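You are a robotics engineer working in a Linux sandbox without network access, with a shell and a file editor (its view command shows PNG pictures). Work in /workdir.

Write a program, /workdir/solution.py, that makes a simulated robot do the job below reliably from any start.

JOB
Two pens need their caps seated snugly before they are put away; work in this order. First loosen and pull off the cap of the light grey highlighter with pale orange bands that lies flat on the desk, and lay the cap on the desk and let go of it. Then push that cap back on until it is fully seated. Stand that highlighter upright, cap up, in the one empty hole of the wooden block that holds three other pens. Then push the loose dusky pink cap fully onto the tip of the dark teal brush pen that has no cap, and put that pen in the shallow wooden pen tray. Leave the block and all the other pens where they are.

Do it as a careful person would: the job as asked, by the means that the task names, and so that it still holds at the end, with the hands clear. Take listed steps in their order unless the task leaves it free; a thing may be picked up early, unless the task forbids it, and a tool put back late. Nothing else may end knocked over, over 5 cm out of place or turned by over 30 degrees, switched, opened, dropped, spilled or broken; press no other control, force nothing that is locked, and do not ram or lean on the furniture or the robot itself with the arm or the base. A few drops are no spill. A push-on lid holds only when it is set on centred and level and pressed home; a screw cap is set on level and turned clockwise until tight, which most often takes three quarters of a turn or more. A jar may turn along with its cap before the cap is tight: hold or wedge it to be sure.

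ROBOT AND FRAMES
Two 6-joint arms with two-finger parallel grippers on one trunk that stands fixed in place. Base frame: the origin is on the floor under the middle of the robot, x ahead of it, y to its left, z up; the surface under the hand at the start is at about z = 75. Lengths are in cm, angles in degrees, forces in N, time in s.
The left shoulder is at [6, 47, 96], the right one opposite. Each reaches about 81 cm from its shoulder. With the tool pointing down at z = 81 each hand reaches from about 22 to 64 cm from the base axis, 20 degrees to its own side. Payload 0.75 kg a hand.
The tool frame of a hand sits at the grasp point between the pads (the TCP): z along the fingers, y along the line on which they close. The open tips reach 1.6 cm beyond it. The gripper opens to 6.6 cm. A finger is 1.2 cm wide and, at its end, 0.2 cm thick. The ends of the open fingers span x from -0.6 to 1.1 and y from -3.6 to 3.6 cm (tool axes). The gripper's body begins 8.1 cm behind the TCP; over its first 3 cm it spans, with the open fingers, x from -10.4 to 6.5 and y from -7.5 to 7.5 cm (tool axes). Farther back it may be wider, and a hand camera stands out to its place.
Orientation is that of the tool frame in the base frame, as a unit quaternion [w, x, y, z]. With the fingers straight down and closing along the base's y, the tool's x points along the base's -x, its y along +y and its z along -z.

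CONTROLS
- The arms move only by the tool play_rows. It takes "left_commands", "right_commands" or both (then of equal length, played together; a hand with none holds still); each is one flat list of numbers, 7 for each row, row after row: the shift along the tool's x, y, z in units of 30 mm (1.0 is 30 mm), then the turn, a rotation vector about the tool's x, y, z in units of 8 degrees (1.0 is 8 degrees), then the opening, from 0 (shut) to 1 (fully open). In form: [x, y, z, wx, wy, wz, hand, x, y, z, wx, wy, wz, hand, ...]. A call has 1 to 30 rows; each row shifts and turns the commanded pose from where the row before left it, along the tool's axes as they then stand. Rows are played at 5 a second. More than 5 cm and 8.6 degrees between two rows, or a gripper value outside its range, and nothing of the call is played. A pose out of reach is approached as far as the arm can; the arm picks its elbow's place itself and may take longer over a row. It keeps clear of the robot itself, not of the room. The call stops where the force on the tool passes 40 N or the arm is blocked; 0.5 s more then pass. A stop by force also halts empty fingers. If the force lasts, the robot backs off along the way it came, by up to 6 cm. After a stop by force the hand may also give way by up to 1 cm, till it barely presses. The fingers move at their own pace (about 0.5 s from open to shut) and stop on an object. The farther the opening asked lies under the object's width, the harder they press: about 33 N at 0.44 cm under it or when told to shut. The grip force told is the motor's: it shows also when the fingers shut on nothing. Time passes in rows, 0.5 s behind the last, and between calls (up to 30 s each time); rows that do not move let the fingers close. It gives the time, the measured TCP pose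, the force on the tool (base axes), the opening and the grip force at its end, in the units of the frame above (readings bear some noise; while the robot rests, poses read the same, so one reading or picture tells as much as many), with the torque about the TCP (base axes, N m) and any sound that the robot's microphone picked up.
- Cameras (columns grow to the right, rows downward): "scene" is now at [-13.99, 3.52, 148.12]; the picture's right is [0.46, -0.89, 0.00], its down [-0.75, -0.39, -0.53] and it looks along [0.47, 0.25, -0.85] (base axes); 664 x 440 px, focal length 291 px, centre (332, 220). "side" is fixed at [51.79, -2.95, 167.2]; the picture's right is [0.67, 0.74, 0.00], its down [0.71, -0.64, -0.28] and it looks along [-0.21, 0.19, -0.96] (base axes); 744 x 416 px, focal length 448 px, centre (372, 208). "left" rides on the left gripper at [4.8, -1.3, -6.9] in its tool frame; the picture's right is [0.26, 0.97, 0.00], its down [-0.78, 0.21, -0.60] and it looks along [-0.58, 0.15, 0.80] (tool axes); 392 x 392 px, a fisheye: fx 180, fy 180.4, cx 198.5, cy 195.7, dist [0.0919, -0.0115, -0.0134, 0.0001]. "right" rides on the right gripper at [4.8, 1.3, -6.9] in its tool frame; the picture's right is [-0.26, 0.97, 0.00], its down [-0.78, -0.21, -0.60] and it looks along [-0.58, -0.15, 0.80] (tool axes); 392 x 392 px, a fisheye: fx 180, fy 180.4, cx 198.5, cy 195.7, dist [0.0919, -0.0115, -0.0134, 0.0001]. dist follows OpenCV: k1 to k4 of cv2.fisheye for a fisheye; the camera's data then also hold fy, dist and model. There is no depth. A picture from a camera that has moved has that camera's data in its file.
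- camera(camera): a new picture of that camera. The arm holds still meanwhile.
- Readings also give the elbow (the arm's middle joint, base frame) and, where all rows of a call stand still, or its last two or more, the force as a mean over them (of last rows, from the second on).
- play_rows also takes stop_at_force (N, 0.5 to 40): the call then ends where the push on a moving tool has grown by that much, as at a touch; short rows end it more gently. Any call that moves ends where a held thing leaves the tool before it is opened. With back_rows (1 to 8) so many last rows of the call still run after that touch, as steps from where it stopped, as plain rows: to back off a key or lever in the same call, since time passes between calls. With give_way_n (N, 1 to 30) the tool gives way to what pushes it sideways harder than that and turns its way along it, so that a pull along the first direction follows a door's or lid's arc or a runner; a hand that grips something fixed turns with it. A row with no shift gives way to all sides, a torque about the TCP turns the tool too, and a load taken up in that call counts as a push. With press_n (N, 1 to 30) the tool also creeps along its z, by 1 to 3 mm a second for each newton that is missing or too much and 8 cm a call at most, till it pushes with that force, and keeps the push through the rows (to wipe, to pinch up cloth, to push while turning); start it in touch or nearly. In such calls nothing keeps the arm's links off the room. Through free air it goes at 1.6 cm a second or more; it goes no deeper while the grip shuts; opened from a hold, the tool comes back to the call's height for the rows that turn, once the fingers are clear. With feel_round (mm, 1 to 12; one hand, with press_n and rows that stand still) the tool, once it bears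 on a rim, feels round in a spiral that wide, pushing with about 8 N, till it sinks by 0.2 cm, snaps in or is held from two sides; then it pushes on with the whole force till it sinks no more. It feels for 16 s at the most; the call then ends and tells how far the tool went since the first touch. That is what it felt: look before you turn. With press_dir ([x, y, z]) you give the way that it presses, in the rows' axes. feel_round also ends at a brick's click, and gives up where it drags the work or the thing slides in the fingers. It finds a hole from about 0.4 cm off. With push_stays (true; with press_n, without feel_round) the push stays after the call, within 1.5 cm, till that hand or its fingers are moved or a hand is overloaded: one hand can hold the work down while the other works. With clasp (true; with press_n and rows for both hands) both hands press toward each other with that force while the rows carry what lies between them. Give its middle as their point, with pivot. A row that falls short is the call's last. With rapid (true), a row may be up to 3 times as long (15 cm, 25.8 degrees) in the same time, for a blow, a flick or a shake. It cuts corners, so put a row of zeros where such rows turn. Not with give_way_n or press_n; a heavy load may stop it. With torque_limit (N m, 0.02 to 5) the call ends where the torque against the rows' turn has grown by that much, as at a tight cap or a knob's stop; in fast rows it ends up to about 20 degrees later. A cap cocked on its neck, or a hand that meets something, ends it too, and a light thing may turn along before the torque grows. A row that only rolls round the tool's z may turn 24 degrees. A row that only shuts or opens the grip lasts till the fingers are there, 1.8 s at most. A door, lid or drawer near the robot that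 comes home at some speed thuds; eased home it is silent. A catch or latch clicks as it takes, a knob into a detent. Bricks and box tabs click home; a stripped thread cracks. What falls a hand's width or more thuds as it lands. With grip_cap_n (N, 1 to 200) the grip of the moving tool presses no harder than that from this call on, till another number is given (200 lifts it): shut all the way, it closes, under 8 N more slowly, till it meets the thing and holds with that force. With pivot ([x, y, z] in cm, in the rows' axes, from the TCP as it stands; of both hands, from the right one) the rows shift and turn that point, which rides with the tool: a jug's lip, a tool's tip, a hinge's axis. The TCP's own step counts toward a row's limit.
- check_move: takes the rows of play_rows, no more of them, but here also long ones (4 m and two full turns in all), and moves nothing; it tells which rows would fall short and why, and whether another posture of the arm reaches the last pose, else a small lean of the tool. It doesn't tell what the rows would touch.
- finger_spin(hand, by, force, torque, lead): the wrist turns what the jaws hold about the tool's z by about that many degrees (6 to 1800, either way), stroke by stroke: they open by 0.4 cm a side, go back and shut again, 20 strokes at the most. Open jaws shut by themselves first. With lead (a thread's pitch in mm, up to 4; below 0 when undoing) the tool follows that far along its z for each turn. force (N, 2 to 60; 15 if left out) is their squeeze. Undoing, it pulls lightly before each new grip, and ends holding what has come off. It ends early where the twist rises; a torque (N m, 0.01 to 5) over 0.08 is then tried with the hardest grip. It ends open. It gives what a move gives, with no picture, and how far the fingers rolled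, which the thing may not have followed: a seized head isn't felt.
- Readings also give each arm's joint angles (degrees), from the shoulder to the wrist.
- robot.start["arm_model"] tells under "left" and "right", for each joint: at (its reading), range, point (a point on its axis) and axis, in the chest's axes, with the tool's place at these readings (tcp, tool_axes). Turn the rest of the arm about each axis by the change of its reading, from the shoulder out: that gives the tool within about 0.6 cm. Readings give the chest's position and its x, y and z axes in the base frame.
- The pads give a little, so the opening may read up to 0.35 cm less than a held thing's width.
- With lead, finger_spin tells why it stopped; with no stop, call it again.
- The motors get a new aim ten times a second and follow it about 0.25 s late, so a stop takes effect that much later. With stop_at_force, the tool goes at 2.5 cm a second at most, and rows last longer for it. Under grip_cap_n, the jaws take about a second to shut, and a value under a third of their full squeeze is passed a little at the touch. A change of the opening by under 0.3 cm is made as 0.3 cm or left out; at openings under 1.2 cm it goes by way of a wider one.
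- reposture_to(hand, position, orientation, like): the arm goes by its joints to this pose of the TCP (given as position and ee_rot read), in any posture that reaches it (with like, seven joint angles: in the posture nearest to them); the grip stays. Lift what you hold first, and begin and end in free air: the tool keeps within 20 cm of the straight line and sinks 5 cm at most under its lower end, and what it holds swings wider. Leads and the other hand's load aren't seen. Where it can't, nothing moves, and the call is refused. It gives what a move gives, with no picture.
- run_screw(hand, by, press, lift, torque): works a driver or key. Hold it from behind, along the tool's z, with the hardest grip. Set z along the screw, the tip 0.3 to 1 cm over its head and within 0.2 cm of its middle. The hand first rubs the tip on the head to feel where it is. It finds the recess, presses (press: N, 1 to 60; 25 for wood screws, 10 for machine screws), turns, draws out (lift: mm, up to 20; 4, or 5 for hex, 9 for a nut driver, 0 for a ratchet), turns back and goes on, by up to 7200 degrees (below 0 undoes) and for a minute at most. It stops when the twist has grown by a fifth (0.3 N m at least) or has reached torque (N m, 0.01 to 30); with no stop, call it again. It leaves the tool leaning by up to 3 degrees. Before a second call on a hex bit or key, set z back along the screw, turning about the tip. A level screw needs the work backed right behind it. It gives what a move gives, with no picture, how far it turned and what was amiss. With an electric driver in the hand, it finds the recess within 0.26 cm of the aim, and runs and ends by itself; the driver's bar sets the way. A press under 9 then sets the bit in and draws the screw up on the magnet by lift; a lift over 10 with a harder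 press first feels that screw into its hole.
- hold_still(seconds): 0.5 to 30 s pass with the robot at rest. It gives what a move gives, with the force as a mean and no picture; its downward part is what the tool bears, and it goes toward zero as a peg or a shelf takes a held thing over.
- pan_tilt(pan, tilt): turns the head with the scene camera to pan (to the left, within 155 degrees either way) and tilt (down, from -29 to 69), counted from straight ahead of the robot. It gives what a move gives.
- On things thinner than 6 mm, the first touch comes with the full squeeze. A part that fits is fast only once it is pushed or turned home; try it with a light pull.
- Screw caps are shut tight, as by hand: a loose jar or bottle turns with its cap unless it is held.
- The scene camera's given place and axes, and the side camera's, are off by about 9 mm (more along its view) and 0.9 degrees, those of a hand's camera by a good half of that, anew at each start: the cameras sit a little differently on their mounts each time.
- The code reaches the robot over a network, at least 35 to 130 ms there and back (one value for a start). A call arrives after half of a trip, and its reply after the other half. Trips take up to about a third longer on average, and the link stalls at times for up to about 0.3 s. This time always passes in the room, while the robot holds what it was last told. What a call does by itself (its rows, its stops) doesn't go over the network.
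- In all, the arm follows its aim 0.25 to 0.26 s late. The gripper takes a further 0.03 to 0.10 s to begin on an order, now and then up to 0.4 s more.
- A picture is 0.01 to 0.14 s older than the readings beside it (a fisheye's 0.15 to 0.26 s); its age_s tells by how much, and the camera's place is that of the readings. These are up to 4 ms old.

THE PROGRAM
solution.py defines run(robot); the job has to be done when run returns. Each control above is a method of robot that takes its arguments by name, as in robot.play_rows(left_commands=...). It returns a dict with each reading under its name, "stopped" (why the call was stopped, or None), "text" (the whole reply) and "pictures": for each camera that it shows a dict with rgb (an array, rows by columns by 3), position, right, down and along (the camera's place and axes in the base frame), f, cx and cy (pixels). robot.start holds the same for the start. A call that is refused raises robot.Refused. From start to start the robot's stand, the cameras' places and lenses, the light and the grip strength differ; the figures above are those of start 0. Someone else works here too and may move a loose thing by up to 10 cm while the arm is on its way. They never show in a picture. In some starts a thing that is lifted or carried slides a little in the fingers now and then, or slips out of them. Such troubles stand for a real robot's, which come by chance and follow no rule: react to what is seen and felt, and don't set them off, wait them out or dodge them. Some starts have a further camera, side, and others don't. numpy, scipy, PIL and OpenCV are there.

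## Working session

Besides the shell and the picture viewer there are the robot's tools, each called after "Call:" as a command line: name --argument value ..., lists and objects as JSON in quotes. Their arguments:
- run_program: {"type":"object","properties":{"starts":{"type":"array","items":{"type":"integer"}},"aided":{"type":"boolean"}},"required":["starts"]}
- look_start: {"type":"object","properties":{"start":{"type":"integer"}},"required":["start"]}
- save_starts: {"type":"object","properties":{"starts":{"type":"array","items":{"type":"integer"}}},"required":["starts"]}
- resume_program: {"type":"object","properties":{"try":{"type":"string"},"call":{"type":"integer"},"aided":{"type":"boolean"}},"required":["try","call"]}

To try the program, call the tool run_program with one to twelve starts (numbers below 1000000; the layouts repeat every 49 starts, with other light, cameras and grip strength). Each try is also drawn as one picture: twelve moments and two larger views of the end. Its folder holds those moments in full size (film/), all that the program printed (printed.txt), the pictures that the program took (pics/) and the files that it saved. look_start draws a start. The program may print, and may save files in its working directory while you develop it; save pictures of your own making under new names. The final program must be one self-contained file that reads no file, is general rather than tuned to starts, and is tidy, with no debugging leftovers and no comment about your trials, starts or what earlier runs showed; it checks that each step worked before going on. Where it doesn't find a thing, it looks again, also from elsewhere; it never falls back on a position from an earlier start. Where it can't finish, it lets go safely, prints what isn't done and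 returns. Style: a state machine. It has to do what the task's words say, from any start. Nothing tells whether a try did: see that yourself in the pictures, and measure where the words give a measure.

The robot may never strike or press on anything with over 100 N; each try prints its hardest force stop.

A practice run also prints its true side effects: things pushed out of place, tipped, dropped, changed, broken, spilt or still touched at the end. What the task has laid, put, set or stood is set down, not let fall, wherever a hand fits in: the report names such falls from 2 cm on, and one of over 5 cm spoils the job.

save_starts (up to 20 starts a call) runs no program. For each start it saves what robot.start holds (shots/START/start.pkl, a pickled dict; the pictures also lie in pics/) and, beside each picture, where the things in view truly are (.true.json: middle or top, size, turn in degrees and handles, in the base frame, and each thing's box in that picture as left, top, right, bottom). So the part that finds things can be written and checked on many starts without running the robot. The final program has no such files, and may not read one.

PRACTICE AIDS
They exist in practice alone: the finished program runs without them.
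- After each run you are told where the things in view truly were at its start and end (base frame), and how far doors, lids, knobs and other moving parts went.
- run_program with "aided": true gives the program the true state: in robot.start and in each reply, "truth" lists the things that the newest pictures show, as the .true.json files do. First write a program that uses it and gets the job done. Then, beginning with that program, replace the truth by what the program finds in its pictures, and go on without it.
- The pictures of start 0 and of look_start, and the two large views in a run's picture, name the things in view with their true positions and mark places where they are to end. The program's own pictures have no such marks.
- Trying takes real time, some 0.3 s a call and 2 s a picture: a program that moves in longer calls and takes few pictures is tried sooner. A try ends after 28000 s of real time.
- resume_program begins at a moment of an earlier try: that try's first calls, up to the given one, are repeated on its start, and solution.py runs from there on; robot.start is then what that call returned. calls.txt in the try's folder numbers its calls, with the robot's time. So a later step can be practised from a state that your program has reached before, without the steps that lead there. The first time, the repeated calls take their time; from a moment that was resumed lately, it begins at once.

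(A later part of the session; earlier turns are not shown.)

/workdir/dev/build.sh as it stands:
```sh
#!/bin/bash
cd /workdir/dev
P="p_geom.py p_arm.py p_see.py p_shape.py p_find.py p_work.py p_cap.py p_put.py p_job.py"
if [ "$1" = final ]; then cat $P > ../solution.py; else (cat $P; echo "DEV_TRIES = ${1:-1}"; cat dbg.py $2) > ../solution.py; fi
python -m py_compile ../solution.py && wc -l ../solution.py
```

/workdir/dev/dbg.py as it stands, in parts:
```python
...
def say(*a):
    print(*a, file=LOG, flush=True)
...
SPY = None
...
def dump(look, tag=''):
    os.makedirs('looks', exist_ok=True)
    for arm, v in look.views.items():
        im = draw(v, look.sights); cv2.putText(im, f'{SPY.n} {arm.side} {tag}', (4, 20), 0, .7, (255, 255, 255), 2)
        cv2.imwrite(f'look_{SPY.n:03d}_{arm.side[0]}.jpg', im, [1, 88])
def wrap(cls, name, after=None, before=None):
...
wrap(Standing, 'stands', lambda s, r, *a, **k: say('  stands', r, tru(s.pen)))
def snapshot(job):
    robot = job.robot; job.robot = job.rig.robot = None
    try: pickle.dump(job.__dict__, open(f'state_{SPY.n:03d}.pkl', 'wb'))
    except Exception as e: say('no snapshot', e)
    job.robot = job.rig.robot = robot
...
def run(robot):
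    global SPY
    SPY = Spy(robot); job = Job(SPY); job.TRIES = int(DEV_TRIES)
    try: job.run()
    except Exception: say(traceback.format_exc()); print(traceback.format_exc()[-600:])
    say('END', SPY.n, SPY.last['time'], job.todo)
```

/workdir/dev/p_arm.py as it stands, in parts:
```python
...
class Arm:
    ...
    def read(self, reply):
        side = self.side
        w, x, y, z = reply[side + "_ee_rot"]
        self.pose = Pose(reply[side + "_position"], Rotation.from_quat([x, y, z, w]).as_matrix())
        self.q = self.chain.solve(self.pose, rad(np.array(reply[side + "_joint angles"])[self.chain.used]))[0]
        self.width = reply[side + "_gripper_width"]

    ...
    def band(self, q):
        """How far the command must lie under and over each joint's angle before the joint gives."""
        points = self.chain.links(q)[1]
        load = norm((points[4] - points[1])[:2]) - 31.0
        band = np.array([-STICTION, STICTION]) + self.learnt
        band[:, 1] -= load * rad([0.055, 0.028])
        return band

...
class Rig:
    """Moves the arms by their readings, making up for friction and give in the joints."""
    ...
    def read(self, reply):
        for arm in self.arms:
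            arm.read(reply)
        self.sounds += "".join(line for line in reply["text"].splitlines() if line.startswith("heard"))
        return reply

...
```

```bash
cd /workdir/runs; sed -n '/behind/,$p' 016_start0/log.txt | grep -v ' bias ' | cut -c1-150; echo; sed -n '/meeting/,$p' 016_start1/log.txt | sed -n '/== recap/,$p' | sed -n '/meeting/,$p'| grep -v ' bias ' | cut -c1-150
```

```text
  behind [-0.17 -0.98  0.  ]
   travel 150 l to [43.55  7.71 87.69] err [0.29 0.27 0.24] margin 29 [  61.   29.  111. -108.   44.  -57.]
   look 151 [0.64]
  HOLE [53.2   4.79 80.8 ] [-0.51 22.01 89.75] true [38.0, -12.7, 80.3] y33.0 t90
  behind [-0.17 -0.98  0.  ]
   travel 153 r to [52.73  2.23 92.46] err [-0.15 -0.11 -0.13] margin 26 [ 35.  44.  67.  73.  41. -92.]
   look 155 [0.64, 0.39, 0.64, 0.35]
  HOLE [53.05  4.4  80.8 ] [2.54 1.51 2.64] true [51.7, 2.9, 89.5] y-67.0 t3
   move 157 r err [-0.05  0.09 -0.03] 0.3deg at [52.98  4.41 89.8 ]
   look 159 [0.6, 0.4, 0.59, 0.35]
  HOLE [53.05  4.35 80.8 ] [0.89 0.28 0.25] true [51.8, 4.4, 87.9] y-71.0 t0
   move 161 r err [ 0.1  -0.06 -0.33] 0.3deg at [53.15  4.25 89.52]
   look 163 [0.58, 0.36, 0.57, 0.34]
  HOLE [53.03  4.37 80.8 ] [0.56 0.06 0.9 ] true [52.0, 4.0, 87.6] y-71.0 t0
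   move 164 r err [-0.08 -0.13 -0.09] 0.5deg at [52.97  4.17 87.51]
   look 166 [0.45, 0.33, 0.55, 0.37]
  HOLE [53.03  4.37 80.8 ] [-1.35  0.15  0.23] true [51.8, 4.0, 85.6] y-70.0 t1
   move 167 r err [0.05 0.1  0.22] 0.2deg at [53.1   4.38 85.91]
   look 169 [0.44, 0.33, 0.55, 0.38]
  HOLE [53.08  4.41 80.8 ] [-2.98  0.09  0.15] true [51.9, 4.2, 84.0] y-70.0 t1
   move 170 r err [0.13 0.09 0.2 ] 0.3deg at [53.21  4.37 83.97]
   look 172 [0.44, 0.35, 0.51, 0.39]
  HOLE [53.09  4.42 80.8 ] [-4.88  0.12  0.43] true [52.1, 4.3, 82.1] y-70.0 t1
   move 175 r err [-0.07 -0.13 -0.37] 0.6deg at [52.   -1.67 85.66]
   look 176 [0.44]
  stands True true [52.1, 4.2, 81.6] y-70.0 t0
== recover call 176 t 292.9 cpu 30
   travel 178 l to [29.65 42.   98.85] err [ 0.05 -0.15  0.23] margin 48 [ 12. -20. 122.  -0.  78.  12.]
   travel 179 r to [ 29.65 -42.    98.85] err [-0.15 -0.15 -0.59] margin 49 [ 11. -20. 123.   1.  77.  11.]
== survey call 179 t 309.7 cpu 30
  block True ('[53.05  9.32 80.8 ] hd -91.0 el 0.0', np.float64(-3.9), 0.57)
  tray True ('[33.63 27.85 76.6 ] hd -179.4 el -0.0', 0.44)
  find brush pen True [55.98 24.75 75.5 ] hd -178.9 el -0.0 0.52 true [54.1, 23.0, 75.5] y-90.0 t90
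  find pink cap True [36.44  8.04 75.64] hd -178.8 el -0.0 0.75 
== cap_brush call 181 t 310.8 cpu 37
   travel 183 l to [53.08 24.7  83.5 ] err [0.49 0.2  1.23] margin 22 [23. 48. 54.  4. 86. 24.]
   look 184 [0.9]
  recognised brush pen False [55.04 24.44 75.5 ] hd -178.0 el 0.0 true [54.1, 23.0, 75.5] y-90.0 t90
  pinch brush pen left 14.4 hold at -2.20 y 0.00 deep -0.00 lean 10.0 yaw 0.0 roll 0
   move 187 l err [ 0.21 -0.12  0.39] 0.4deg at [52.35 24.21 79.39]
   look 188 [0.92]
   move 190 l err [0.2  0.11 0.09] 0.4deg at [52.31 24.39 76.89]
   look 191 [0.91]
   move 193 l err [ 0.21 -0.1   0.38] 0.6deg at [52.31 24.15 76.88]
   move 194 l err [ 0.2  -0.09  0.62] 0.7deg at [52.3  24.16 76.02]
   move 197 l err [ 0.19 -0.1   0.23] 0.4deg at [52.52 24.08 80.62]
   look 198 [0.77]
   travel 201 r to [36.07  6.64 83.52] err [0.   0.02 0.77] margin 24 [ 69.  46.  64. -29.  53. -95.]
   look 202 [0.88]
  recognised pink cap False [35.59  7.71 75.64] hd 179.6 el -0.0 true [35.6, 7.0, 75.6] y-90.0 t91
  pinch pink cap right 15.0 hold at 2.80 y 0.00 deep -0.00 lean 28.0 yaw 0.0 roll -10
   move 205 r err [-0.05 -0.09  0.23] 0.4deg at [35.14  7.02 79.32]
   look 206 [0.86]
   move 209 r err [ 0.04 -0.02 -0.32] 0.2deg at [35.24  7.43 76.59]
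   look 210 [0.72]
   move 211 r err [ 0.02 -0.09  0.09] 0.4deg at [35.24  7.38 76.71]
   move 212 r err [0.05 0.2  0.63] 0.5deg at [35.27  7.87 76.17]
   move 215 r err [-0.1  -0.06 -0.12] 0.4deg at [35.14  7.66 80.41]
   look 216 [0.58]
  meeting [36. -8. 84.] hd -90.0 el 0.0 ups [-0.87 -0.    0.5 ] [0.5  0.   0.87]
   travel 217 r to [ 34.75 -14.96  94.02] err [-0.08  0.06 -0.63] margin 29 [  58.    4.  113.  -28.   44. -103.]
   travel 220 l to [35.83 -5.57 84.06] err [-0.06  0.27 -0.75] margin 22 [  76.   48.   78.  -75.   55. -151.]
   travel 223 r to [ 36.05 -17.27  84.09] err [-0.26  0.13  0.15] margin 40 [ 27.  30.  98.  41.  71. 103.]
   look 225 [0.73, 0.6, 0.59]
  MISFIT [7.16 0.89 3.47 0.  ] true gap 7.22
   move 227 r err [-0.16 -0.05 -0.01] 0.4deg at [ 36.08 -14.81  83.69]
   look 229 [0.74, 0.65, 0.6, 0.65]
  MISFIT [4.83 0.54 8.45 1.  ] true gap 4.71
   move 231 r err [-0.06  0.03 -0.01] 0.2deg at [ 35.7  -14.66  82.98]
   look 233 [0.72, 0.66, 0.56, 0.64]
  MISFIT [4.32 0.32 2.91 1.  ] true gap 4.21
   move 234 r err [-0.03 -0.03  0.03] 0.2deg at [ 35.75 -14.85  82.94]
   look 236 [0.71, 0.64, 0.56, 0.65]
  MISFIT [4.49 0.12 0.27 1.  ] true gap 4.41
   move 237 r err [0.22 0.1  0.07] 0.2deg at [ 36.07 -13.5   83.06]
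   look 239 [0.71, 0.59, 0.63, 0.61]
  MISFIT [3.03 0.28 0.95 1.  ] true gap 3.11
   move 240 r err [-0.05  0.12  0.11] 0.4deg at [ 35.72 -13.62  83.17]
   look 242 [0.71, 0.64, 0.61, 0.67]
  MISFIT [3.16 0.14 0.54 1.  ] true gap 3.31
   move 243 r err [-0.07  0.11  0.04] 0.2deg at [ 35.73 -12.31  83.18]
   look 245 [0.68, 0.58, 0.65, 0.58]
  MISFIT [1.97 0.14 0.26 1.  ] true gap 2.11
   move 246 r err [0.1  0.12 0.07] 0.3deg at [ 36.07 -11.    83.24]
   look 248 [0.63, 0.61, 0.67, 0.57]
  MISFIT [0.47 0.09 0.18 1.  ] true gap 0.71
  !! 254 play_rows None ['heard: snap']
   look 257 [0.61, 0.55, 0.72, 0.6]
  MISFIT [-0.25  0.02  1.35  1.  ] true gap 0.1
   move 259 r err [ 0.08 -0.1  -0.06] 0.3deg at [ 38.86 -13.47  88.31]
   travel 260 r to [ 29.65 -42.    98.85] err [ 0.39  0.   -0.46] margin 49 [ 11. -19. 122.   1.  77.  11.]
== put_in_tray call 260 t 448.9 cpu 44
   travel 263 l to [32.   21.27 83.38] err [-0.18  0.16 -0.34] margin 47 [ 42.  21. 107.   5.  62.  25.]
   look 264 [0.46, 0.64]
   move 266 l err [ 0.16 -0.08  0.04] 0.4deg at [31.81 20.94 79.93]
   look 267 [0.28, 0.67]
   move 268 l err [-0.08 -0.03 -0.07] 0.1deg at [31.55 20.99 78.12]
   look 269 [0.24, 0.69]
   move 271 l err [0.06 0.08 0.06] 0.3deg at [31.67 21.06 77.91]
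   move 272 l err [-0.03 -0.01  0.04] 0.2deg at [31.58 20.97 77.15]
   move 273 l err [-0.08  0.06  0.02] 0.1deg at [31.53 21.04 76.68]
   move 274 l err [ 0.11 -0.14  0.33] 0.5deg at [31.72 20.84 76.54]
   move 275 l err [ 0.18 -0.17  0.76] 0.7deg at [31.79 20.81 76.52]
   move 278 l err [-0.09  0.09  0.01] 0.1deg at [31.7  20.89 79.35]
   move 280 l err [-0.16  0.07  0.14] 0.0deg at [31.54 20.94 82.51]
   look 281 [0.5]
== finish call 281 t 488.2 cpu 46
   travel 282 l to [29.65 42.   98.85] err [ 0.12 -0.42 -0.08] margin 48 [ 12. -20. 122.   0.  78.  12.]
   travel 283 r to [ 29.65 -42.    98.85] err [ 0.12 -0.12 -0.37] margin 49 [ 11. -20. 123.   0.  77.  11.]
END 283 495.3 []

  meeting [ 36. -14.  84.] hd 90.0 el 0.0 ups [ 0.5  -0.    0.87] [-0.87  0.    0.5 ]
   travel 90 r to [ 36.12 -17.4   84.17] err [-0.06 -0.18  0.27] margin 40 [ 27.  30.  97.  38.  72. 105.]
   travel 94 l to [35.88 -6.66 84.09] err [-0.03  0.16 -0.28] margin 22 [  72.   42.   94. -107.   37. -124.]
   look 96 [0.76, 0.63, 0.47]
  MISFIT [5.16 2.71 2.58 0.  ] true gap 6.01
   move 98 l err [ 0.01  0.06 -0.21] 0.3deg at [36.35 -8.73 85.42]
   look 100 [0.76, 0.65, 0.65, 0.4]
  MISFIT [3.27 1.   4.49 1.  ] true gap 3.41
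   move 102 l err [ 0.04  0.12 -0.16] 0.5deg at [37.18 -8.74 85.29]
   look 104 [0.77, 0.67, 0.62, 0.44]
  MISFIT [3.37 0.13 0.53 1.  ] true gap 3.21
   move 106 l err [-0.01 -0.05  0.11] 0.2deg at [37.11 -9.01 85.59]
   look 108 [0.77, 0.68, 0.62, 0.46]
  MISFIT [2.97 0.15 0.45 1.  ] true gap 2.72
   move 109 l err [0.03 0.02 0.  ] 0.2deg at [37.08 -8.92 85.48]
   look 111 [0.77, 0.68, 0.62, 0.44]
  MISFIT [3.11 0.02 0.68 1.  ] true gap 2.91
   move 112 l err [0.33 0.29 0.28] 0.7deg at [37.34 -9.87 85.67]
   look 114 [0.76, 0.66, 0.61, 0.42]
  MISFIT [2.55 0.56 1.74 1.  ] true gap 2.36
   move 116 l err [ 0.04  0.02 -0.  ] 0.4deg at [37.3  -9.33 85.14]
   look 118 [0.76, 0.68, 0.62, 0.39]
  MISFIT [2.78 0.3  0.26 1.  ] true gap 2.62
   move 120 l err [-0.04  0.02  0.  ] 0.3deg at [37.03 -9.01 85.28]
   look 122 [0.76, 0.68, 0.62, 0.44]
  MISFIT [3.06 0.06 0.38 1.  ] true gap 2.9
   move 123 l err [0.33 0.09 0.38] 0.6deg at [ 37.35 -10.12  85.62]
   look 125 [0.74, 0.67, 0.62, 0.44]
  MISFIT [1.96 0.72 0.48 1.  ] true gap 1.85
   move 127 l err [-0.03 -0.06  0.07] 0.2deg at [36.89 -9.11 85.17]
   look 129 [0.75, 0.67, 0.6, 0.43]
  MISFIT [2.95 0.41 3.71 1.  ] true gap 2.89
   move 131 l err [ 0.07  0.08 -0.07] 0.3deg at [36.68 -8.9  84.62]
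   look 133 [0.75, 0.66, 0.6, 0.41]
  MISFIT [3.24 0.15 0.18 1.  ] true gap 3.09
   move 135 l err [-0.05  0.14 -0.18] 0.4deg at [36.56 -8.89 84.53]
   look 137 [0.75, 0.66, 0.6, 0.34]
  MISFIT [3.2  0.17 0.61 1.  ] true gap 3.1
   move 138 l err [-0.   -0.01  0.06] 0.2deg at [36.65 -9.05 84.77]
   look 140 [0.75, 0.66, 0.61, 0.41]
  MISFIT [3.04 0.04 0.24 1.  ] true gap 2.89
   move 141 l err [0.32 0.28 0.1 ] 0.5deg at [36.95 -9.96 84.85]
   look 143 [0.75, 0.65, 0.61, 0.45]
  MISFIT [2.54 0.32 0.7  1.  ] true gap 2.38
   move 144 l err [0.2  0.27 0.01] 0.5deg at [ 37.08 -10.43  84.56]
   look 146 [0.73, 0.59, 0.62, 0.44]
  MISFIT [1.94 0.26 0.77 1.  ] true gap 1.8
   move 147 l err [ 0.14  0.14 -0.1 ] 0.5deg at [ 37.   -10.43  84.45]
   look 149 [0.73, 0.58, 0.61, 0.44]
  MISFIT [1.95 0.25 0.62 1.  ] true gap 1.8
   move 150 l err [ 0.19  0.12 -0.07] 0.3deg at [ 36.99 -10.38  84.51]
   look 152 [0.73, 0.6, 0.6, 0.45]
  MISFIT [1.95 0.23 0.16 1.  ] true gap 1.8
   move 153 l err [-0.09 -0.12  0.08] 0.4deg at [36.91 -5.65 84.39] r err [-0.02 -0.02  0.02] 0.2deg at [ 36.92 -17.93  85.08]
  TROUBLE 153 the highlighter's cap does not go over the tip
== give_up call 153 t 251.8 cpu 24
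END 153 251.8 ['recap', 'stand', 'cap_brush', 'put_in_tray']
```

View /workdir/runs/016_start0/film.png

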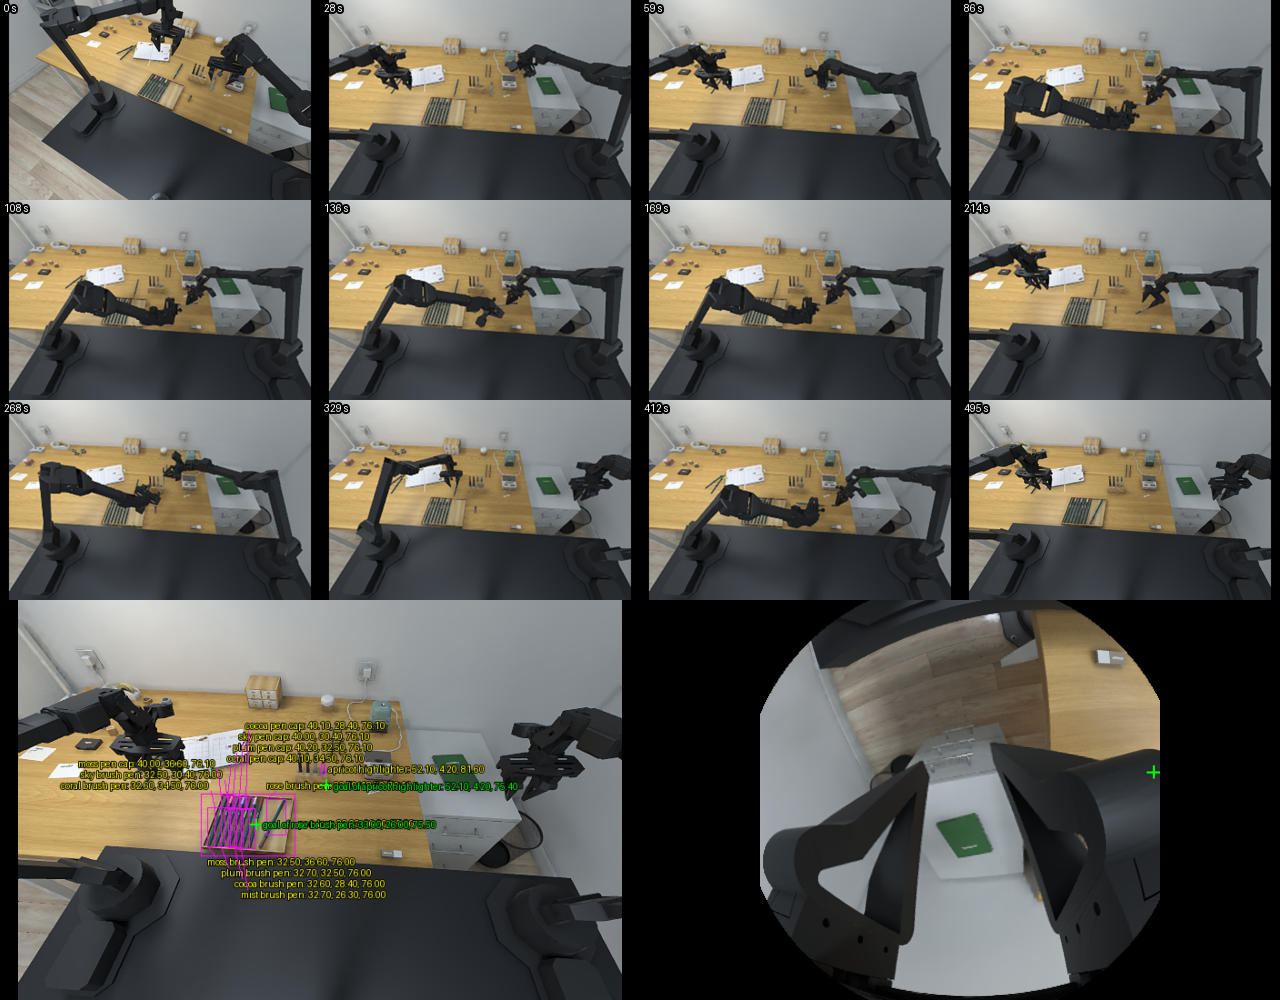

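```bash
cd /workdir/dev; python - <<'E'
s=open('dbg.py').read()
s=s.replace("def snapshot(job):","""REC = []
_play = Rig.play
def play(self, aims):
    before = {a: (a.q.copy(), a.aim.copy(), a.band(a.q)) for a in aims}
    try: _play(self, aims)
    finally:
        for a, p in aims.items(): REC.append(dict(n=SPY.n, side=a.side, q0=before[a][0], aim0=before[a][1], band=before[a][2], aims=np.array(p), q1=a.q.copy(), load=a.load and a.load.name, path=PATHS.get(a), t=SPY.last['time']))
        PATHS.clear()
Rig.play = play
PATHS = {}
wrap(Rig, 'follow', None, lambda s, paths, free=True: PATHS.update({a: (np.array(p), free) for a, p in paths.items()}))
def snapshot(job):""")
s=s.replace("    say('END'","    pickle.dump(REC, open('rec.pkl', 'wb'))\n    say('END'")
open('dbg.py','w').write(s)
E
./build.sh 1
```

```text
1738 ../solution.py
```

Call:
run_program --starts '[1,4,5,11]' --aided true

```text
start 1: the program ran to its end; ended at 503 s after 284 calls; force stops 0; side effects: none; picture: runs/017_start1/film.png
truly, at the start (base frame, cm): apricot highlighter middle [54.2, -13.0, 75.6], turned -90.0 degrees; marker stand's hole top [52.0, -5.9, 75.4], turned -90.0 degrees; rose brush pen middle [54.0, 13.0, 75.5], turned -90.0 degrees; pen tray top [33.0, 16.0, 75.5], turned -90.0 degrees; black fineliner cap middle [51.9, 1.9, 87.2], turned 0.0 degrees; brick brush pen middle [32.5, 14.3, 76.0], turned -90.0 degrees; mist brush pen middle [32.7, 16.3, 76.0], turned -90.0 degrees; cocoa brush pen middle [32.6, 18.4, 76.0], turned -90.0 degrees; sky brush pen middle [32.5, 20.4, 76.0], turned -90.0 degrees; pen tray middle [33.0, 16.0, 75.8], turned -90.0 degrees; sepia fineliner cap middle [51.9, -0.7, 87.2], turned 0.0 degrees; brick pen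 cap middle [40.0, 14.3, 76.1], turned -90.0 degrees; plum brush pen middle [32.7, 22.5, 76.0], turned -90.0 degrees; mist pen cap middle [40.2, 16.3, 76.1], turned -90.0 degrees; cocoa pen cap middle [40.1, 18.4, 76.1], turned -90.0 degrees; sky pen cap middle [40.0, 20.4, 76.1], turned -90.0 degrees
truly, at the end (base frame, cm): apricot highlighter middle [52.1, -5.9, 81.6], turned -74.0 degrees; marker stand's hole top [52.1, -5.9, 75.4], turned -89.0 degrees; rose brush pen middle [32.7, 9.4, 76.1], turned 76.0 degrees; pen tray top [33.0, 16.0, 75.5], turned -90.0 degrees; eraser middle [25.0, -28.0, 75.6], turned -90.0 degrees; moss brush pen middle [32.5, 26.6, 76.0], turned -90.0 degrees; coral brush pen middle [32.6, 24.5, 76.0], turned -90.0 degrees; moss pen cap middle [40.0, 26.6, 76.1], turned -90.0 degrees; plum brush pen middle [32.7, 22.5, 76.0], turned -90.0 degrees; coral pen cap middle [40.1, 24.5, 76.1], turned -90.0 degrees; sky brush pen middle [32.5, 20.4, 76.0], turned -90.0 degrees; plum pen cap middle [40.2, 22.5, 76.1], turned -90.0 degrees; cocoa brush pen middle [32.6, 18.4, 76.0], turned -90.0 degrees; sky pen cap middle [40.0, 20.4, 76.1], turned -90.0 degrees; bookmark ribbon middle [51.9, 36.1, 75.1], its own corners [[55.2, 36.6, 75.6], [55.0, 37.5, 75.6], [48.6, 35.6, 75.0], [48.9, 34.8, 75.0]], 100% lying open; mist brush pen middle [32.7, 16.3, 76.0], turned -90.0 degrees
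truly, parts that move: print key slides from 0 (shut) to 2 (open) mm: -0 at the start, -0 to -0 on the way, -0 at the end; label printer's power key slides from 0 (shut) to 2 (open) mm: -0 at the start, -0 to -0 on the way, -0 at the end; cassette flap turns from 0 (shut) to 110 (open) degrees: -0 at the start, -0 to -0 on the way, -0 at the end

start 4: the program ran to its end; ended at 539 s after 299 calls; force stops 0; side effects: none; picture: runs/017_start4/film.png
truly, at the start (base frame, cm): apricot highlighter middle [54.2, -13.0, 75.6], turned -90.0 degrees; marker stand's hole top [52.0, -5.9, 75.4], turned -90.0 degrees; rose brush pen middle [54.0, 13.0, 75.5], turned -90.0 degrees; pen tray top [33.0, 16.0, 75.5], turned -90.0 degrees; blush highlighter cap middle [51.9, -3.3, 87.2], turned 0.0 degrees; sepia fineliner cap middle [51.9, -0.7, 87.2], turned 0.0 degrees; brick brush pen middle [32.5, 14.3, 76.0], turned -90.0 degrees; mist brush pen middle [32.7, 16.3, 76.0], turned -90.0 degrees; cocoa brush pen middle [32.6, 18.4, 76.0], turned -90.0 degrees; black fineliner cap middle [51.9, 1.9, 87.2], turned 0.0 degrees; pen tray middle [33.0, 16.0, 75.8], turned -90.0 degrees; sky brush pen middle [32.5, 20.4, 76.0], turned -90.0 degrees; brick pen cap middle [40.0, 14.3, 76.1], turned -90.0 degrees; mist pen cap middle [40.2, 16.3, 76.1], turned -90.0 degrees; cocoa pen cap middle [40.1, 18.4, 76.1], turned -90.0 degrees; plum brush pen middle [32.7, 22.5, 76.0], turned -90.0 degrees
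truly, at the end (base frame, cm): apricot highlighter middle [52.1, -5.9, 81.6], turned 0.0 degrees; marker stand's hole top [52.0, -5.9, 75.4], turned -90.0 degrees; rose brush pen middle [33.5, 9.0, 76.1], turned -104.0 degrees; pen tray top [33.0, 16.0, 75.5], turned -90.0 degrees; eraser middle [25.0, -28.0, 75.6], turned -90.0 degrees; moss brush pen middle [32.5, 26.6, 76.0], turned -90.0 degrees; coral brush pen middle [32.6, 24.5, 76.0], turned -90.0 degrees; moss pen cap middle [40.0, 26.6, 76.1], turned -90.0 degrees; plum brush pen middle [32.7, 22.5, 76.0], turned -90.0 degrees; coral pen cap middle [40.1, 24.5, 76.1], turned -90.0 degrees; sky brush pen middle [32.5, 20.4, 76.0], turned -90.0 degrees; plum pen cap middle [40.2, 22.5, 76.1], turned -90.0 degrees; bookmark ribbon middle [51.9, 36.1, 75.1], its own corners [[55.2, 36.6, 75.6], [55.0, 37.4, 75.6], [48.6, 35.6, 75.0], [48.9, 34.8, 75.0]], 100% lying open; cocoa brush pen middle [32.6, 18.4, 76.0], turned -90.0 degrees; sky pen cap middle [40.0, 20.4, 76.1], turned -90.0 degrees; cocoa pen cap middle [40.1, 18.4, 76.1], turned -90.0 degrees
truly, parts that move: print key slides from 0 (shut) to 2 (open) mm: -0 at the start, -0 to -0 on the way, -0 at the end; label printer's power key slides from 0 (shut) to 2 (open) mm: -0 at the start, -0 to -0 on the way, -0 at the end; cassette flap turns from 0 (shut) to 110 (open) degrees: -0 at the start, -0 to -0 on the way, -0 at the end

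start 5: the program ran to its end; ended at 490 s after 300 calls; force stops 0; side effects: none; picture: runs/017_start5/film.png
truly, at the start (base frame, cm): apricot highlighter middle [54.2, -8.0, 75.6], turned -90.0 degrees; marker stand's hole top [52.0, -0.9, 75.4], turned -90.0 degrees; rose brush pen middle [54.1, 18.0, 75.5], turned -90.0 degrees; pen tray top [33.0, 21.0, 75.5], turned -90.0 degrees; black fineliner cap middle [51.9, 6.9, 87.2], turned 0.0 degrees; sepia fineliner cap middle [51.9, 4.3, 87.2], turned 0.0 degrees; brick pen cap middle [40.0, 19.3, 76.1], turned -90.0 degrees; mist pen cap middle [40.2, 21.3, 76.1], turned -90.0 degrees; cocoa pen cap middle [40.1, 23.4, 76.1], turned -90.0 degrees; brick brush pen middle [32.5, 19.3, 76.0], turned -90.0 degrees; mist brush pen middle [32.7, 21.3, 76.0], turned -90.0 degrees; pen tray middle [33.0, 21.0, 75.8], turned -90.0 degrees; sky pen cap middle [40.0, 25.4, 76.1], turned -90.0 degrees; cocoa brush pen middle [32.6, 23.4, 76.0], turned -90.0 degrees; blush highlighter cap middle [51.9, 1.7, 87.2], turned 0.0 degrees; sky brush pen middle [32.5, 25.4, 76.0], turned -90.0 degrees
truly, at the end (base frame, cm): apricot highlighter middle [52.2, -0.8, 81.6], turned -4.0 degrees; marker stand's hole top [52.2, -0.9, 75.4], turned -89.0 degrees; rose brush pen middle [32.8, 14.1, 76.1], turned 76.0 degrees; pen tray top [33.0, 21.0, 75.5], turned -90.0 degrees; moss brush pen middle [32.5, 31.6, 76.0], turned -90.0 degrees; coral brush pen middle [32.6, 29.5, 76.0], turned -90.0 degrees; plum brush pen middle [32.7, 27.5, 76.0], turned -90.0 degrees; moss pen cap middle [40.0, 31.6, 76.1], turned -90.0 degrees; coral pen cap middle [40.1, 29.5, 76.1], turned -90.0 degrees; sky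 brush pen middle [32.5, 25.4, 76.0], turned -90.0 degrees; plum pen cap middle [40.2, 27.5, 76.1], turned -90.0 degrees; cocoa brush pen middle [32.6, 23.4, 76.0], turned -90.0 degrees; sky pen cap middle [40.0, 25.4, 76.1], turned -90.0 degrees; eraser middle [25.0, -23.0, 75.6], turned -90.0 degrees; mist brush pen middle [32.7, 21.3, 76.0], turned -90.0 degrees; cocoa pen cap middle [40.1, 23.4, 76.1], turned -90.0 degrees
truly, parts that move: print key slides from 0 (shut) to 2 (open) mm: -0 at the start, -0 to -0 on the way, -0 at the end; label printer's power key slides from 0 (shut) to 2 (open) mm: -0 at the start, -0 to -0 on the way, -0 at the end; cassette flap turns from 0 (shut) to 110 (open) degrees: -0 at the start, -0 to -0 on the way, -0 at the end

start 11: the program ran to its end; ended at 295 s after 162 calls; force stops 0; side effects: highlighter apricot is still touched; picture: runs/017_start11/film.png
truly, at the start (base frame, cm): apricot highlighter middle [54.2, -8.0, 75.6], turned -90.0 degrees; marker stand's hole top [52.0, -0.9, 75.4], turned -90.0 degrees; rose brush pen middle [54.0, 18.0, 75.5], turned -90.0 degrees; pen tray top [33.0, 21.0, 75.5], turned -90.0 degrees; plum pen cap middle [40.2, 27.5, 76.1], turned -90.0 degrees; sky pen cap middle [40.0, 25.4, 76.1], turned -90.0 degrees; coral pen cap middle [40.1, 29.5, 76.1], turned -90.0 degrees; cocoa pen cap middle [40.1, 23.4, 76.1], turned -90.0 degrees; moss pen cap middle [40.0, 31.6, 76.1], turned -90.0 degrees; mist pen cap middle [40.2, 21.3, 76.1], turned -90.0 degrees; brick pen cap middle [40.0, 19.3, 76.1], turned -90.0 degrees; plum brush pen middle [32.7, 27.5, 76.0], turned -90.0 degrees; sky brush pen middle [32.5, 25.4, 76.0], turned -90.0 degrees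; coral brush pen middle [32.6, 29.5, 76.0], turned -90.0 degrees; cocoa brush pen middle [32.6, 23.4, 76.0], turned -90.0 degrees; black fineliner cap middle [51.9, 6.9, 87.2], turned 0.0 degrees
truly, at the end (base frame, cm): apricot highlighter middle [38.5, -18.5, 80.0], turned 29.0 degrees; marker stand's hole top [52.0, -0.9, 75.4], turned -90.0 degrees; rose brush pen middle [54.0, 18.0, 75.5], turned -90.0 degrees; pen tray top [33.0, 21.0, 75.5], turned -90.0 degrees; apricot highlighter cap middle [35.7, -13.7, 80.0], turned 29.0 degrees; misspelt label middle [49.5, -19.0, 75.0], turned -66.0 degrees; eraser middle [25.0, -23.0, 75.6], turned -90.0 degrees; rose pen cap middle [35.6, 2.0, 75.6], turned -90.0 degrees; label printer's power key middle [56.6, -18.4, 78.8], slid to -0.0 (shut 0.0, open 0.2); print key middle [56.6, -23.2, 78.8], slid to -0.0 (shut 0.0, open 0.2); label printer middle [61.0, -21.0, 76.8], turned -90.0 degrees; blush highlighter middle [52.0, 1.7, 81.6], turned 0.0 degrees; blush highlighter cap middle [51.9, 1.7, 87.2], turned 0.0 degrees; marker stand middle [52.0, 3.0, 77.9], turned -90.0 degrees; sepia fineliner middle [52.0, 4.3, 81.6], turned 0.0 degrees; moss brush pen middle [32.5, 31.6, 76.0], turned -90.0 degrees
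truly, parts that move: print key slides from 0 (shut) to 2 (open) mm: -0 at the start, -0 to -0 on the way, -0 at the end; label printer's power key slides from 0 (shut) to 2 (open) mm: -0 at the start, -0 to -0 on the way, -0 at the end; cassette flap turns from 0 (shut) to 110 (open) degrees: -0 at the start, -0 to -0 on the way, -0 at the end
stand: the hole is out of reach
Not done: stand the highlighter in the block; push the pink cap onto the brush pen; put the brush pen in the tray
```

```bash
cd /workdir/runs; grep -E 'block|tray' 017_start11/log.txt; tail -12 017_start11/log.txt | cut -c1-200; cd ../dev; cat > an7.py <<'E'
import pickle,sys,numpy as np
np.set_printoptions(precision=2, suppress=True, linewidth=220)
for run in sys.argv[1:]:
    R=pickle.load(open(f'/workdir/runs/{run}/rec.pkl','rb'))
    for side in ('left','right'):
        print(run,side)
        # consecutive free moves: measured lag by direction
        rows=[]
        for r in R:
            if r['side']!=side or r['path'] is None or not r['path'][1]: continue
            p=r['path'][0]; lead=r['aims'][-2]; d=np.degrees(r['q1']-r['q0']); last=np.degrees(p[-1]-p[-2]); lag=np.degrees(lead-r['q1'])
            rows.append((r['n'],len(p),d,last,lag,np.degrees(p[-1]-r['q1'])))
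        for j in range(6):
            w=[]
            for a,b in zip(rows,rows[1:]):
                if b[1]<=4 and b[0]-a[0]<=4 and abs(a[2][j])>.12 and abs(b[2][j])>.12 and a[3][j]*b[3][j]<0 and a[2][j]*a[3][j]>0 and b[2][j]*b[3][j]>0:
                    w.append((b[4][j]-a[4][j])*np.sign(b[3][j])/2)
            e=np.array([b[5][j] for b in rows if b[1]<=3]); es=np.array([b[5][j]*np.sign(b[3][j]) for b in rows if b[1]<=3])
            print('  j',j,'half band n',len(w),np.percentile(w,[10,50,90]) if w else '', 'short mean %.2f sd %.2f max %.2f'%(es.mean(),es.std(),abs(e).max()))
E
python an7.py 017_start1 017_start4 017_start5
```

```text
  block True ('[53.01  1.27 80.8 ] hd -122.3 el -0.0', np.float64(-1.3), 0.39)
  tray True ('[33.98 20.02 76.6 ] hd -0.1 el 0.0', 0.5)
END 162 295.2 ['stand', 'cap_brush', 'put_in_tray']
      r w 4.45 bias [-0.07 -0.02  0.02] [ 0.25  2.28 -0.23]
   move 154 r err [0.07 0.16 0.12] 0.5deg at [ 37.82 -16.87  76.97]
   look 155 [0.9]
      r w 2.75 bias [-0.02  0.01  0.07] [ 0.27  1.75 -0.31]
   move 157 r err [ 0.08 -0.05  0.08] 0.1deg at [ 37.82 -17.07  76.63]
   move 158 r err [0.13 0.13 0.34] 0.4deg at [ 37.88 -16.89  75.78]
   move 161 r err [-0.   -0.13 -0.1 ] 0.1deg at [ 37.65 -17.12  80.18]
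   look 162 [0.81]
      r w 0.97 bias [-0.02  0.01  0.07] [ 0.27  1.75 -0.31] hold at -1.99 y 0.02 deep 0.19 lean 27.4 yaw -0.0 true [38.5, -18.5, 80.0] y29.0 t90
  TROUBLE 162 the hole is out of reach
== give_up call 162 t 295.2 cpu 21
END 162 295.2 ['stand', 'cap_brush', 'put_in_tray']
017_start1 left
  j 0 half band n 0  short mean 0.02 sd 0.06 max 0.15
  j 1 half band n 5 [1.11 1.21 1.3 ] short mean 0.04 sd 0.21 max 0.62
  j 2 half band n 9 [0.12 0.2  0.36] short mean -0.02 sd 0.16 max 0.35
  j 3 half band n 11 [-0.13 -0.02  0.08] short mean -0.06 sd 0.20 max 0.58
  j 4 half band n 3 [0.12 0.13 0.17] short mean -0.05 sd 0.17 max 0.39
  j 5 half band n 10 [-0.16  0.03  0.21] short mean -0.04 sd 0.27 max 0.86
017_start1 right
  j 0 half band n 0  short mean 0.04 sd 0.06 max 0.19
  j 1 half band n 0  short mean 0.02 sd 0.11 max 0.24
  j 2 half band n 2 [0.36 0.37 0.39] short mean -0.03 sd 0.16 max 0.39
  j 3 half band n 3 [-0.12  0.07  0.09] short mean -0.11 sd 0.22 max 0.49
  j 4 half band n 0  short mean -0.01 sd 0.13 max 0.22
  j 5 half band n 4 [-0.08  0.06  0.17] short mean -0.04 sd 0.22 max 0.38
017_start4 left
  j 0 half band n 2 [0.14 0.16 0.18] short mean 0.04 sd 0.06 max 0.19
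  j 1 half band n 5 [1.14 1.21 1.38] short mean -0.01 sd 0.16 max 0.27
  j 2 half band n 3 [0.27 0.42 0.5 ] short mean 0.04 sd 0.20 max 0.64
  j 3 half band n 6 [-0.1   0.08  0.11] short mean -0.00 sd 0.27 max 0.67
  j 4 half band n 5 [-0.04  0.05  0.16] short mean 0.01 sd 0.24 max 0.64
  j 5 half band n 5 [-0.13 -0.06 -0.01] short mean 0.01 sd 0.29 max 0.65
017_start4 right
  j 0 half band n 1 [0.08 0.08 0.08] short mean 0.05 sd 0.08 max 0.26
  j 1 half band n 1 [1.14 1.14 1.14] short mean 0.02 sd 0.13 max 0.26
  j 2 half band n 7 [0.16 0.28 0.31] short mean 0.02 sd 0.18 max 0.32
  j 3 half band n 2 [0.11 0.18 0.26] short mean 0.02 sd 0.23 max 0.44
  j 4 half band n 2 [0.1  0.13 0.16] short mean -0.01 sd 0.16 max 0.42
  j 5 half band n 2 [0.08 0.19 0.3 ] short mean 0.02 sd 0.22 max 0.36
017_start5 left
  j 0 half band n 4 [0.05 0.09 0.12] short mean -0.01 sd 0.10 max 0.29
  j 1 half band n 7 [1.01 1.22 1.36] short mean 0.02 sd 0.20 max 0.61
  j 2 half band n 8 [0.26 0.45 0.51] short mean 0.03 sd 0.23 max 0.66
  j 3 half band n 5 [-0.18 -0.11  0.07] short mean 0.10 sd 0.27 max 0.65
  j 4 half band n 10 [0.03 0.08 0.13] short mean -0.02 sd 0.24 max 0.71
  j 5 half band n 10 [-0.17 -0.04  0.07] short mean 0.05 sd 0.33 max 0.82
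017_start5 right
  j 0 half band n 1 [0.13 0.13 0.13] short mean 0.03 sd 0.08 max 0.20
  j 1 half band n 1 [1.11 1.11 1.11] short mean -0.05 sd 0.13 max 0.28
  j 2 half band n 7 [0.19 0.4  0.49] short mean 0.02 sd 0.21 max 0.39
  j 3 half band n 1 [0.12 0.12 0.12] short mean -0.09 sd 0.28 max 0.78
  j 4 half band n 5 [0.04 0.21 0.21] short mean -0.03 sd 0.14 max 0.27
  j 5 half band n 4 [0.05 0.14 0.34] short mean 0.07 sd 0.32 max 0.68
```

```bash
cd /workdir/dev; cat > an8.py <<'E'
import pickle,sys,numpy as np
np.set_printoptions(precision=2, suppress=True, linewidth=220, sign=' ', floatmode='fixed')
R=pickle.load(open(f'/workdir/runs/{sys.argv[1]}/rec.pkl','rb'))
a,b=int(sys.argv[3]),int(sys.argv[4])
for r in R:
    if r['side']==sys.argv[2] and a<=r['n']<=b and r['path'] is not None:
        p=r['path'][0]; D=np.degrees
        print(r['n'],int(r['path'][1]),len(p),'want',D(p[-1]-p[0]),'got',D(r['q1']-r['q0']),'lag',D(r['aims'][-2]-r['q1']))
E
sed -n '/== recap/,/== stand/p' ../runs/017_start1/log.txt | grep -E 'MISFIT|move' | tail -22 | cut -c1-80; python an8.py 017_start1 left 94 130;  sed -n '/== recap/,/== stand/p' ../runs/017_start5/log.txt | grep -E 'MISFIT' | cut -c1-80; python an8.py 017_start5 left 94 135; ls ../runs/017_start11/pics | head -8
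```

```text
   move 71 l err [ 0.01  0.12 -0.39] 0.3deg at [ 33.45 -10.57  78.66]
   move 74 l err [ 0.03  0.07 -0.18] 0.2deg at [ 33.46 -10.63  76.67]
   move 77 l err [ 0.05 -0.09  0.05] 0.1deg at [ 33.49 -10.81  76.6 ]
   move 78 l err [ 0.06 -0.11  0.39] 0.2deg at [ 33.5  -10.83  75.83]
   move 81 l err [ 0.09 -0.04  0.33] 0.2deg at [ 33.88 -10.39  80.46]
  MISFIT [5.1  2.55 1.15 0.  ] true gap 6.05
   move 88 l err [ 0.03 -0.06  0.03] 0.3deg at [36.02 -8.91 85.18]
  MISFIT [3.49 1.27 6.44 1.  ] true gap 3.41
   move 92 l err [ 0.02 -0.05  0.09] 0.4deg at [37.03 -9.15 85.43]
  MISFIT [2.93 0.18 1.26 1.  ] true gap 2.8
   move 95 l err [-0.03 -0.07  0.03] 0.3deg at [37.02 -9.11 85.34]
  MISFIT [2.98 0.06 0.18 1.  ] true gap 2.8
   move 98 l err [-0.02  0.04 -0.02] 0.1deg at [ 36.91 -10.25  85.2 ]
  MISFIT [1.88 0.06 0.19 1.  ] true gap 1.69
   move 101 l err [-0.07  0.04 -0.01] 0.2deg at [ 36.83 -11.54  85.08]
  MISFIT [0.56 0.04 0.65 1.  ] true gap 0.4
   move 104 l err [0.09 0.07 0.02] 0.3deg at [ 36.94 -11.96  85.14]
  MISFIT [0.24 0.08 0.52 1.  ] true gap 0.1
  MISFIT [0.13 0.05 0.21 1.  ] true gap -0.01
   move 116 l err [-0.05 -0.01 -0.1 ] 0.2deg at [31.69 -9.7  88.39]
95 1 2 want [-0.55 -0.27  0.70 -1.45 -1.36  0.39] got [-0.55 -0.26  0.66 -1.62 -1.50  0.77] lag [ 0.06 -2.59  0.30 -0.22 -0.13  0.27]
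98 0 2 want [ 0.56  1.91 -3.67  3.67  0.40 -3.90] got [ 0.59  1.87 -3.59  3.75  0.46 -3.91] lag [ 0.28 -0.18 -0.56 -0.17  0.12  0.29]
101 0 2 want [ 0.46  2.09 -4.02  3.26  0.33 -3.42] got [ 0.52  2.02 -3.97  3.78  0.41 -3.78] lag [ 0.24 -0.17 -0.53 -0.61  0.10  0.63]
104 0 2 want [ 0.15  0.75 -1.82  2.56  0.19 -3.21] got [ 0.12  0.75 -1.82  2.48  0.44 -3.19] lag [ 0.32 -0.27 -0.48 -0.01 -0.07  0.25]
116 0 6 want [ 4.86 -9.71 11.68 -0.84  3.88  4.19] got [ 4.94 -9.57 11.67 -0.96  4.02  4.54] lag [ 0.22 -2.68  0.29  0.03  0.04  0.16]
118 1 30 want [-64.40 -57.40  35.08  85.71  42.58 161.81] got [-63.93 -57.23  34.70  85.20  42.66 162.49] lag [-0.29 -0.57  0.28  0.30 -0.10 -0.29]
  MISFIT [4.82 2.25 6.72 0.  ] true gap 4.64
  MISFIT [3.02 0.63 2.15 1.  ] true gap 2.91
  MISFIT [3.   0.23 1.02 1.  ] true gap 2.79
  MISFIT [3.18 0.12 0.64 1.  ] true gap 2.98
  MISFIT [3.07 0.08 0.54 1.  ] true gap 2.88
  MISFIT [2.09 0.65 3.09 1.  ] true gap 1.98
  MISFIT [2.64 0.64 3.66 1.  ] true gap 2.85
  MISFIT [3.17 0.07 1.07 1.  ] true gap 3.17
  MISFIT [1.8  0.25 0.9  1.  ] true gap 1.73
  MISFIT [1.91 0.06 0.29 1.  ] true gap 1.87
  MISFIT [0.61 0.07 1.76 1.  ] true gap 0.64
  MISFIT [0.12 0.04 2.08 1.  ] true gap 0.21
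  MISFIT [0.04 0.05 1.19 1.  ] true gap 0.01
96 1 2 want [-0.07 -0.06  0.13 -1.09 -0.27  1.01] got [ 0.02 -0.07  0.09 -1.11 -0.23  1.19] lag [-0.21 -2.47  0.51 -0.61 -0.37  0.78]
97 1 2 want [-0.09  0.01  0.04  0.02 -0.05 -0.17] got [-0.05 -0.05  0.08  0.42 -0.16 -0.77] lag [-0.20 -0.71  0.44 -0.85 -0.23  1.25]
100 0 2 want [ 0.56  1.65 -3.74  3.35  0.11 -3.26] got [ 0.34  1.72 -3.85  3.19  0.43 -3.16] lag [ 0.29 -0.03 -0.46 -0.36 -0.23  0.77]
103 1 2 want [ 0.09  0.01  3.64 -6.97  1.97 10.07] got [ 0.13 -0.01  3.84 -7.04  1.97  9.93] lag [ 0.03 -0.89  0.28 -0.69  0.10  1.24]
104 1 2 want [-0.04  0.02 -0.20  0.07  0.00  0.14] got [-0.17 -0.01 -0.16 -0.41 -0.08  0.72] lag [-0.04 -0.66 -0.61 -0.02 -0.01  0.57]
107 1 2 want [ 1.54  0.46  0.71  0.90  3.52  3.58] got [ 1.46  0.41  0.71  0.81  3.43  3.55] lag [ 0.18  0.13  0.37 -0.25  0.21  0.97]
110 0 2 want [-0.04  1.11 -3.25  1.35 -1.49 -3.01] got [-0.14  1.21 -3.46  1.14 -1.48 -2.89] lag [-0.01 -0.02 -0.38 -0.09 -0.25  0.59]
113 0 2 want [ 0.41  0.36  0.04 -0.14  0.90  1.25] got [ 0.43  0.33  0.15 -0.07  1.01  1.22] lag [ 0.11  0.11  0.26 -0.61  0.05  0.99]
116 0 2 want [ 0.12  1.39 -3.64  2.17 -0.89 -3.13] got [ 0.17  1.41 -3.61  2.11 -0.69 -3.07] lag [ 0.08  0.03 -0.61 -0.24 -0.44  0.65]
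119 0 2 want [ 0.66  0.86 -2.88  5.05  0.64 -4.94] got [ 0.57  0.94 -2.99  4.94  0.63 -5.01] lag [ 0.22 -0.06 -0.49 -0.20  0.16  0.78]
131 0 6 want [ 5.76 -8.33 10.70  2.44  4.75  1.91] got [ 5.67 -8.31 10.56  2.34  4.75  1.94] lag [ 0.23 -2.48  0.51 -0.21  0.15  0.93]
133 1 25 want [-67.93 -62.61  32.27 101.71  31.11 126.26] got [-67.40 -62.60  31.75 101.06  31.40 127.14] lag [-0.51 -0.26  0.40  0.22 -0.33 -0.04]
000_left.json
000_left.png
000_right.json
000_right.png
000_scene.json
000_scene.png
000_side.json
000_side.png
```

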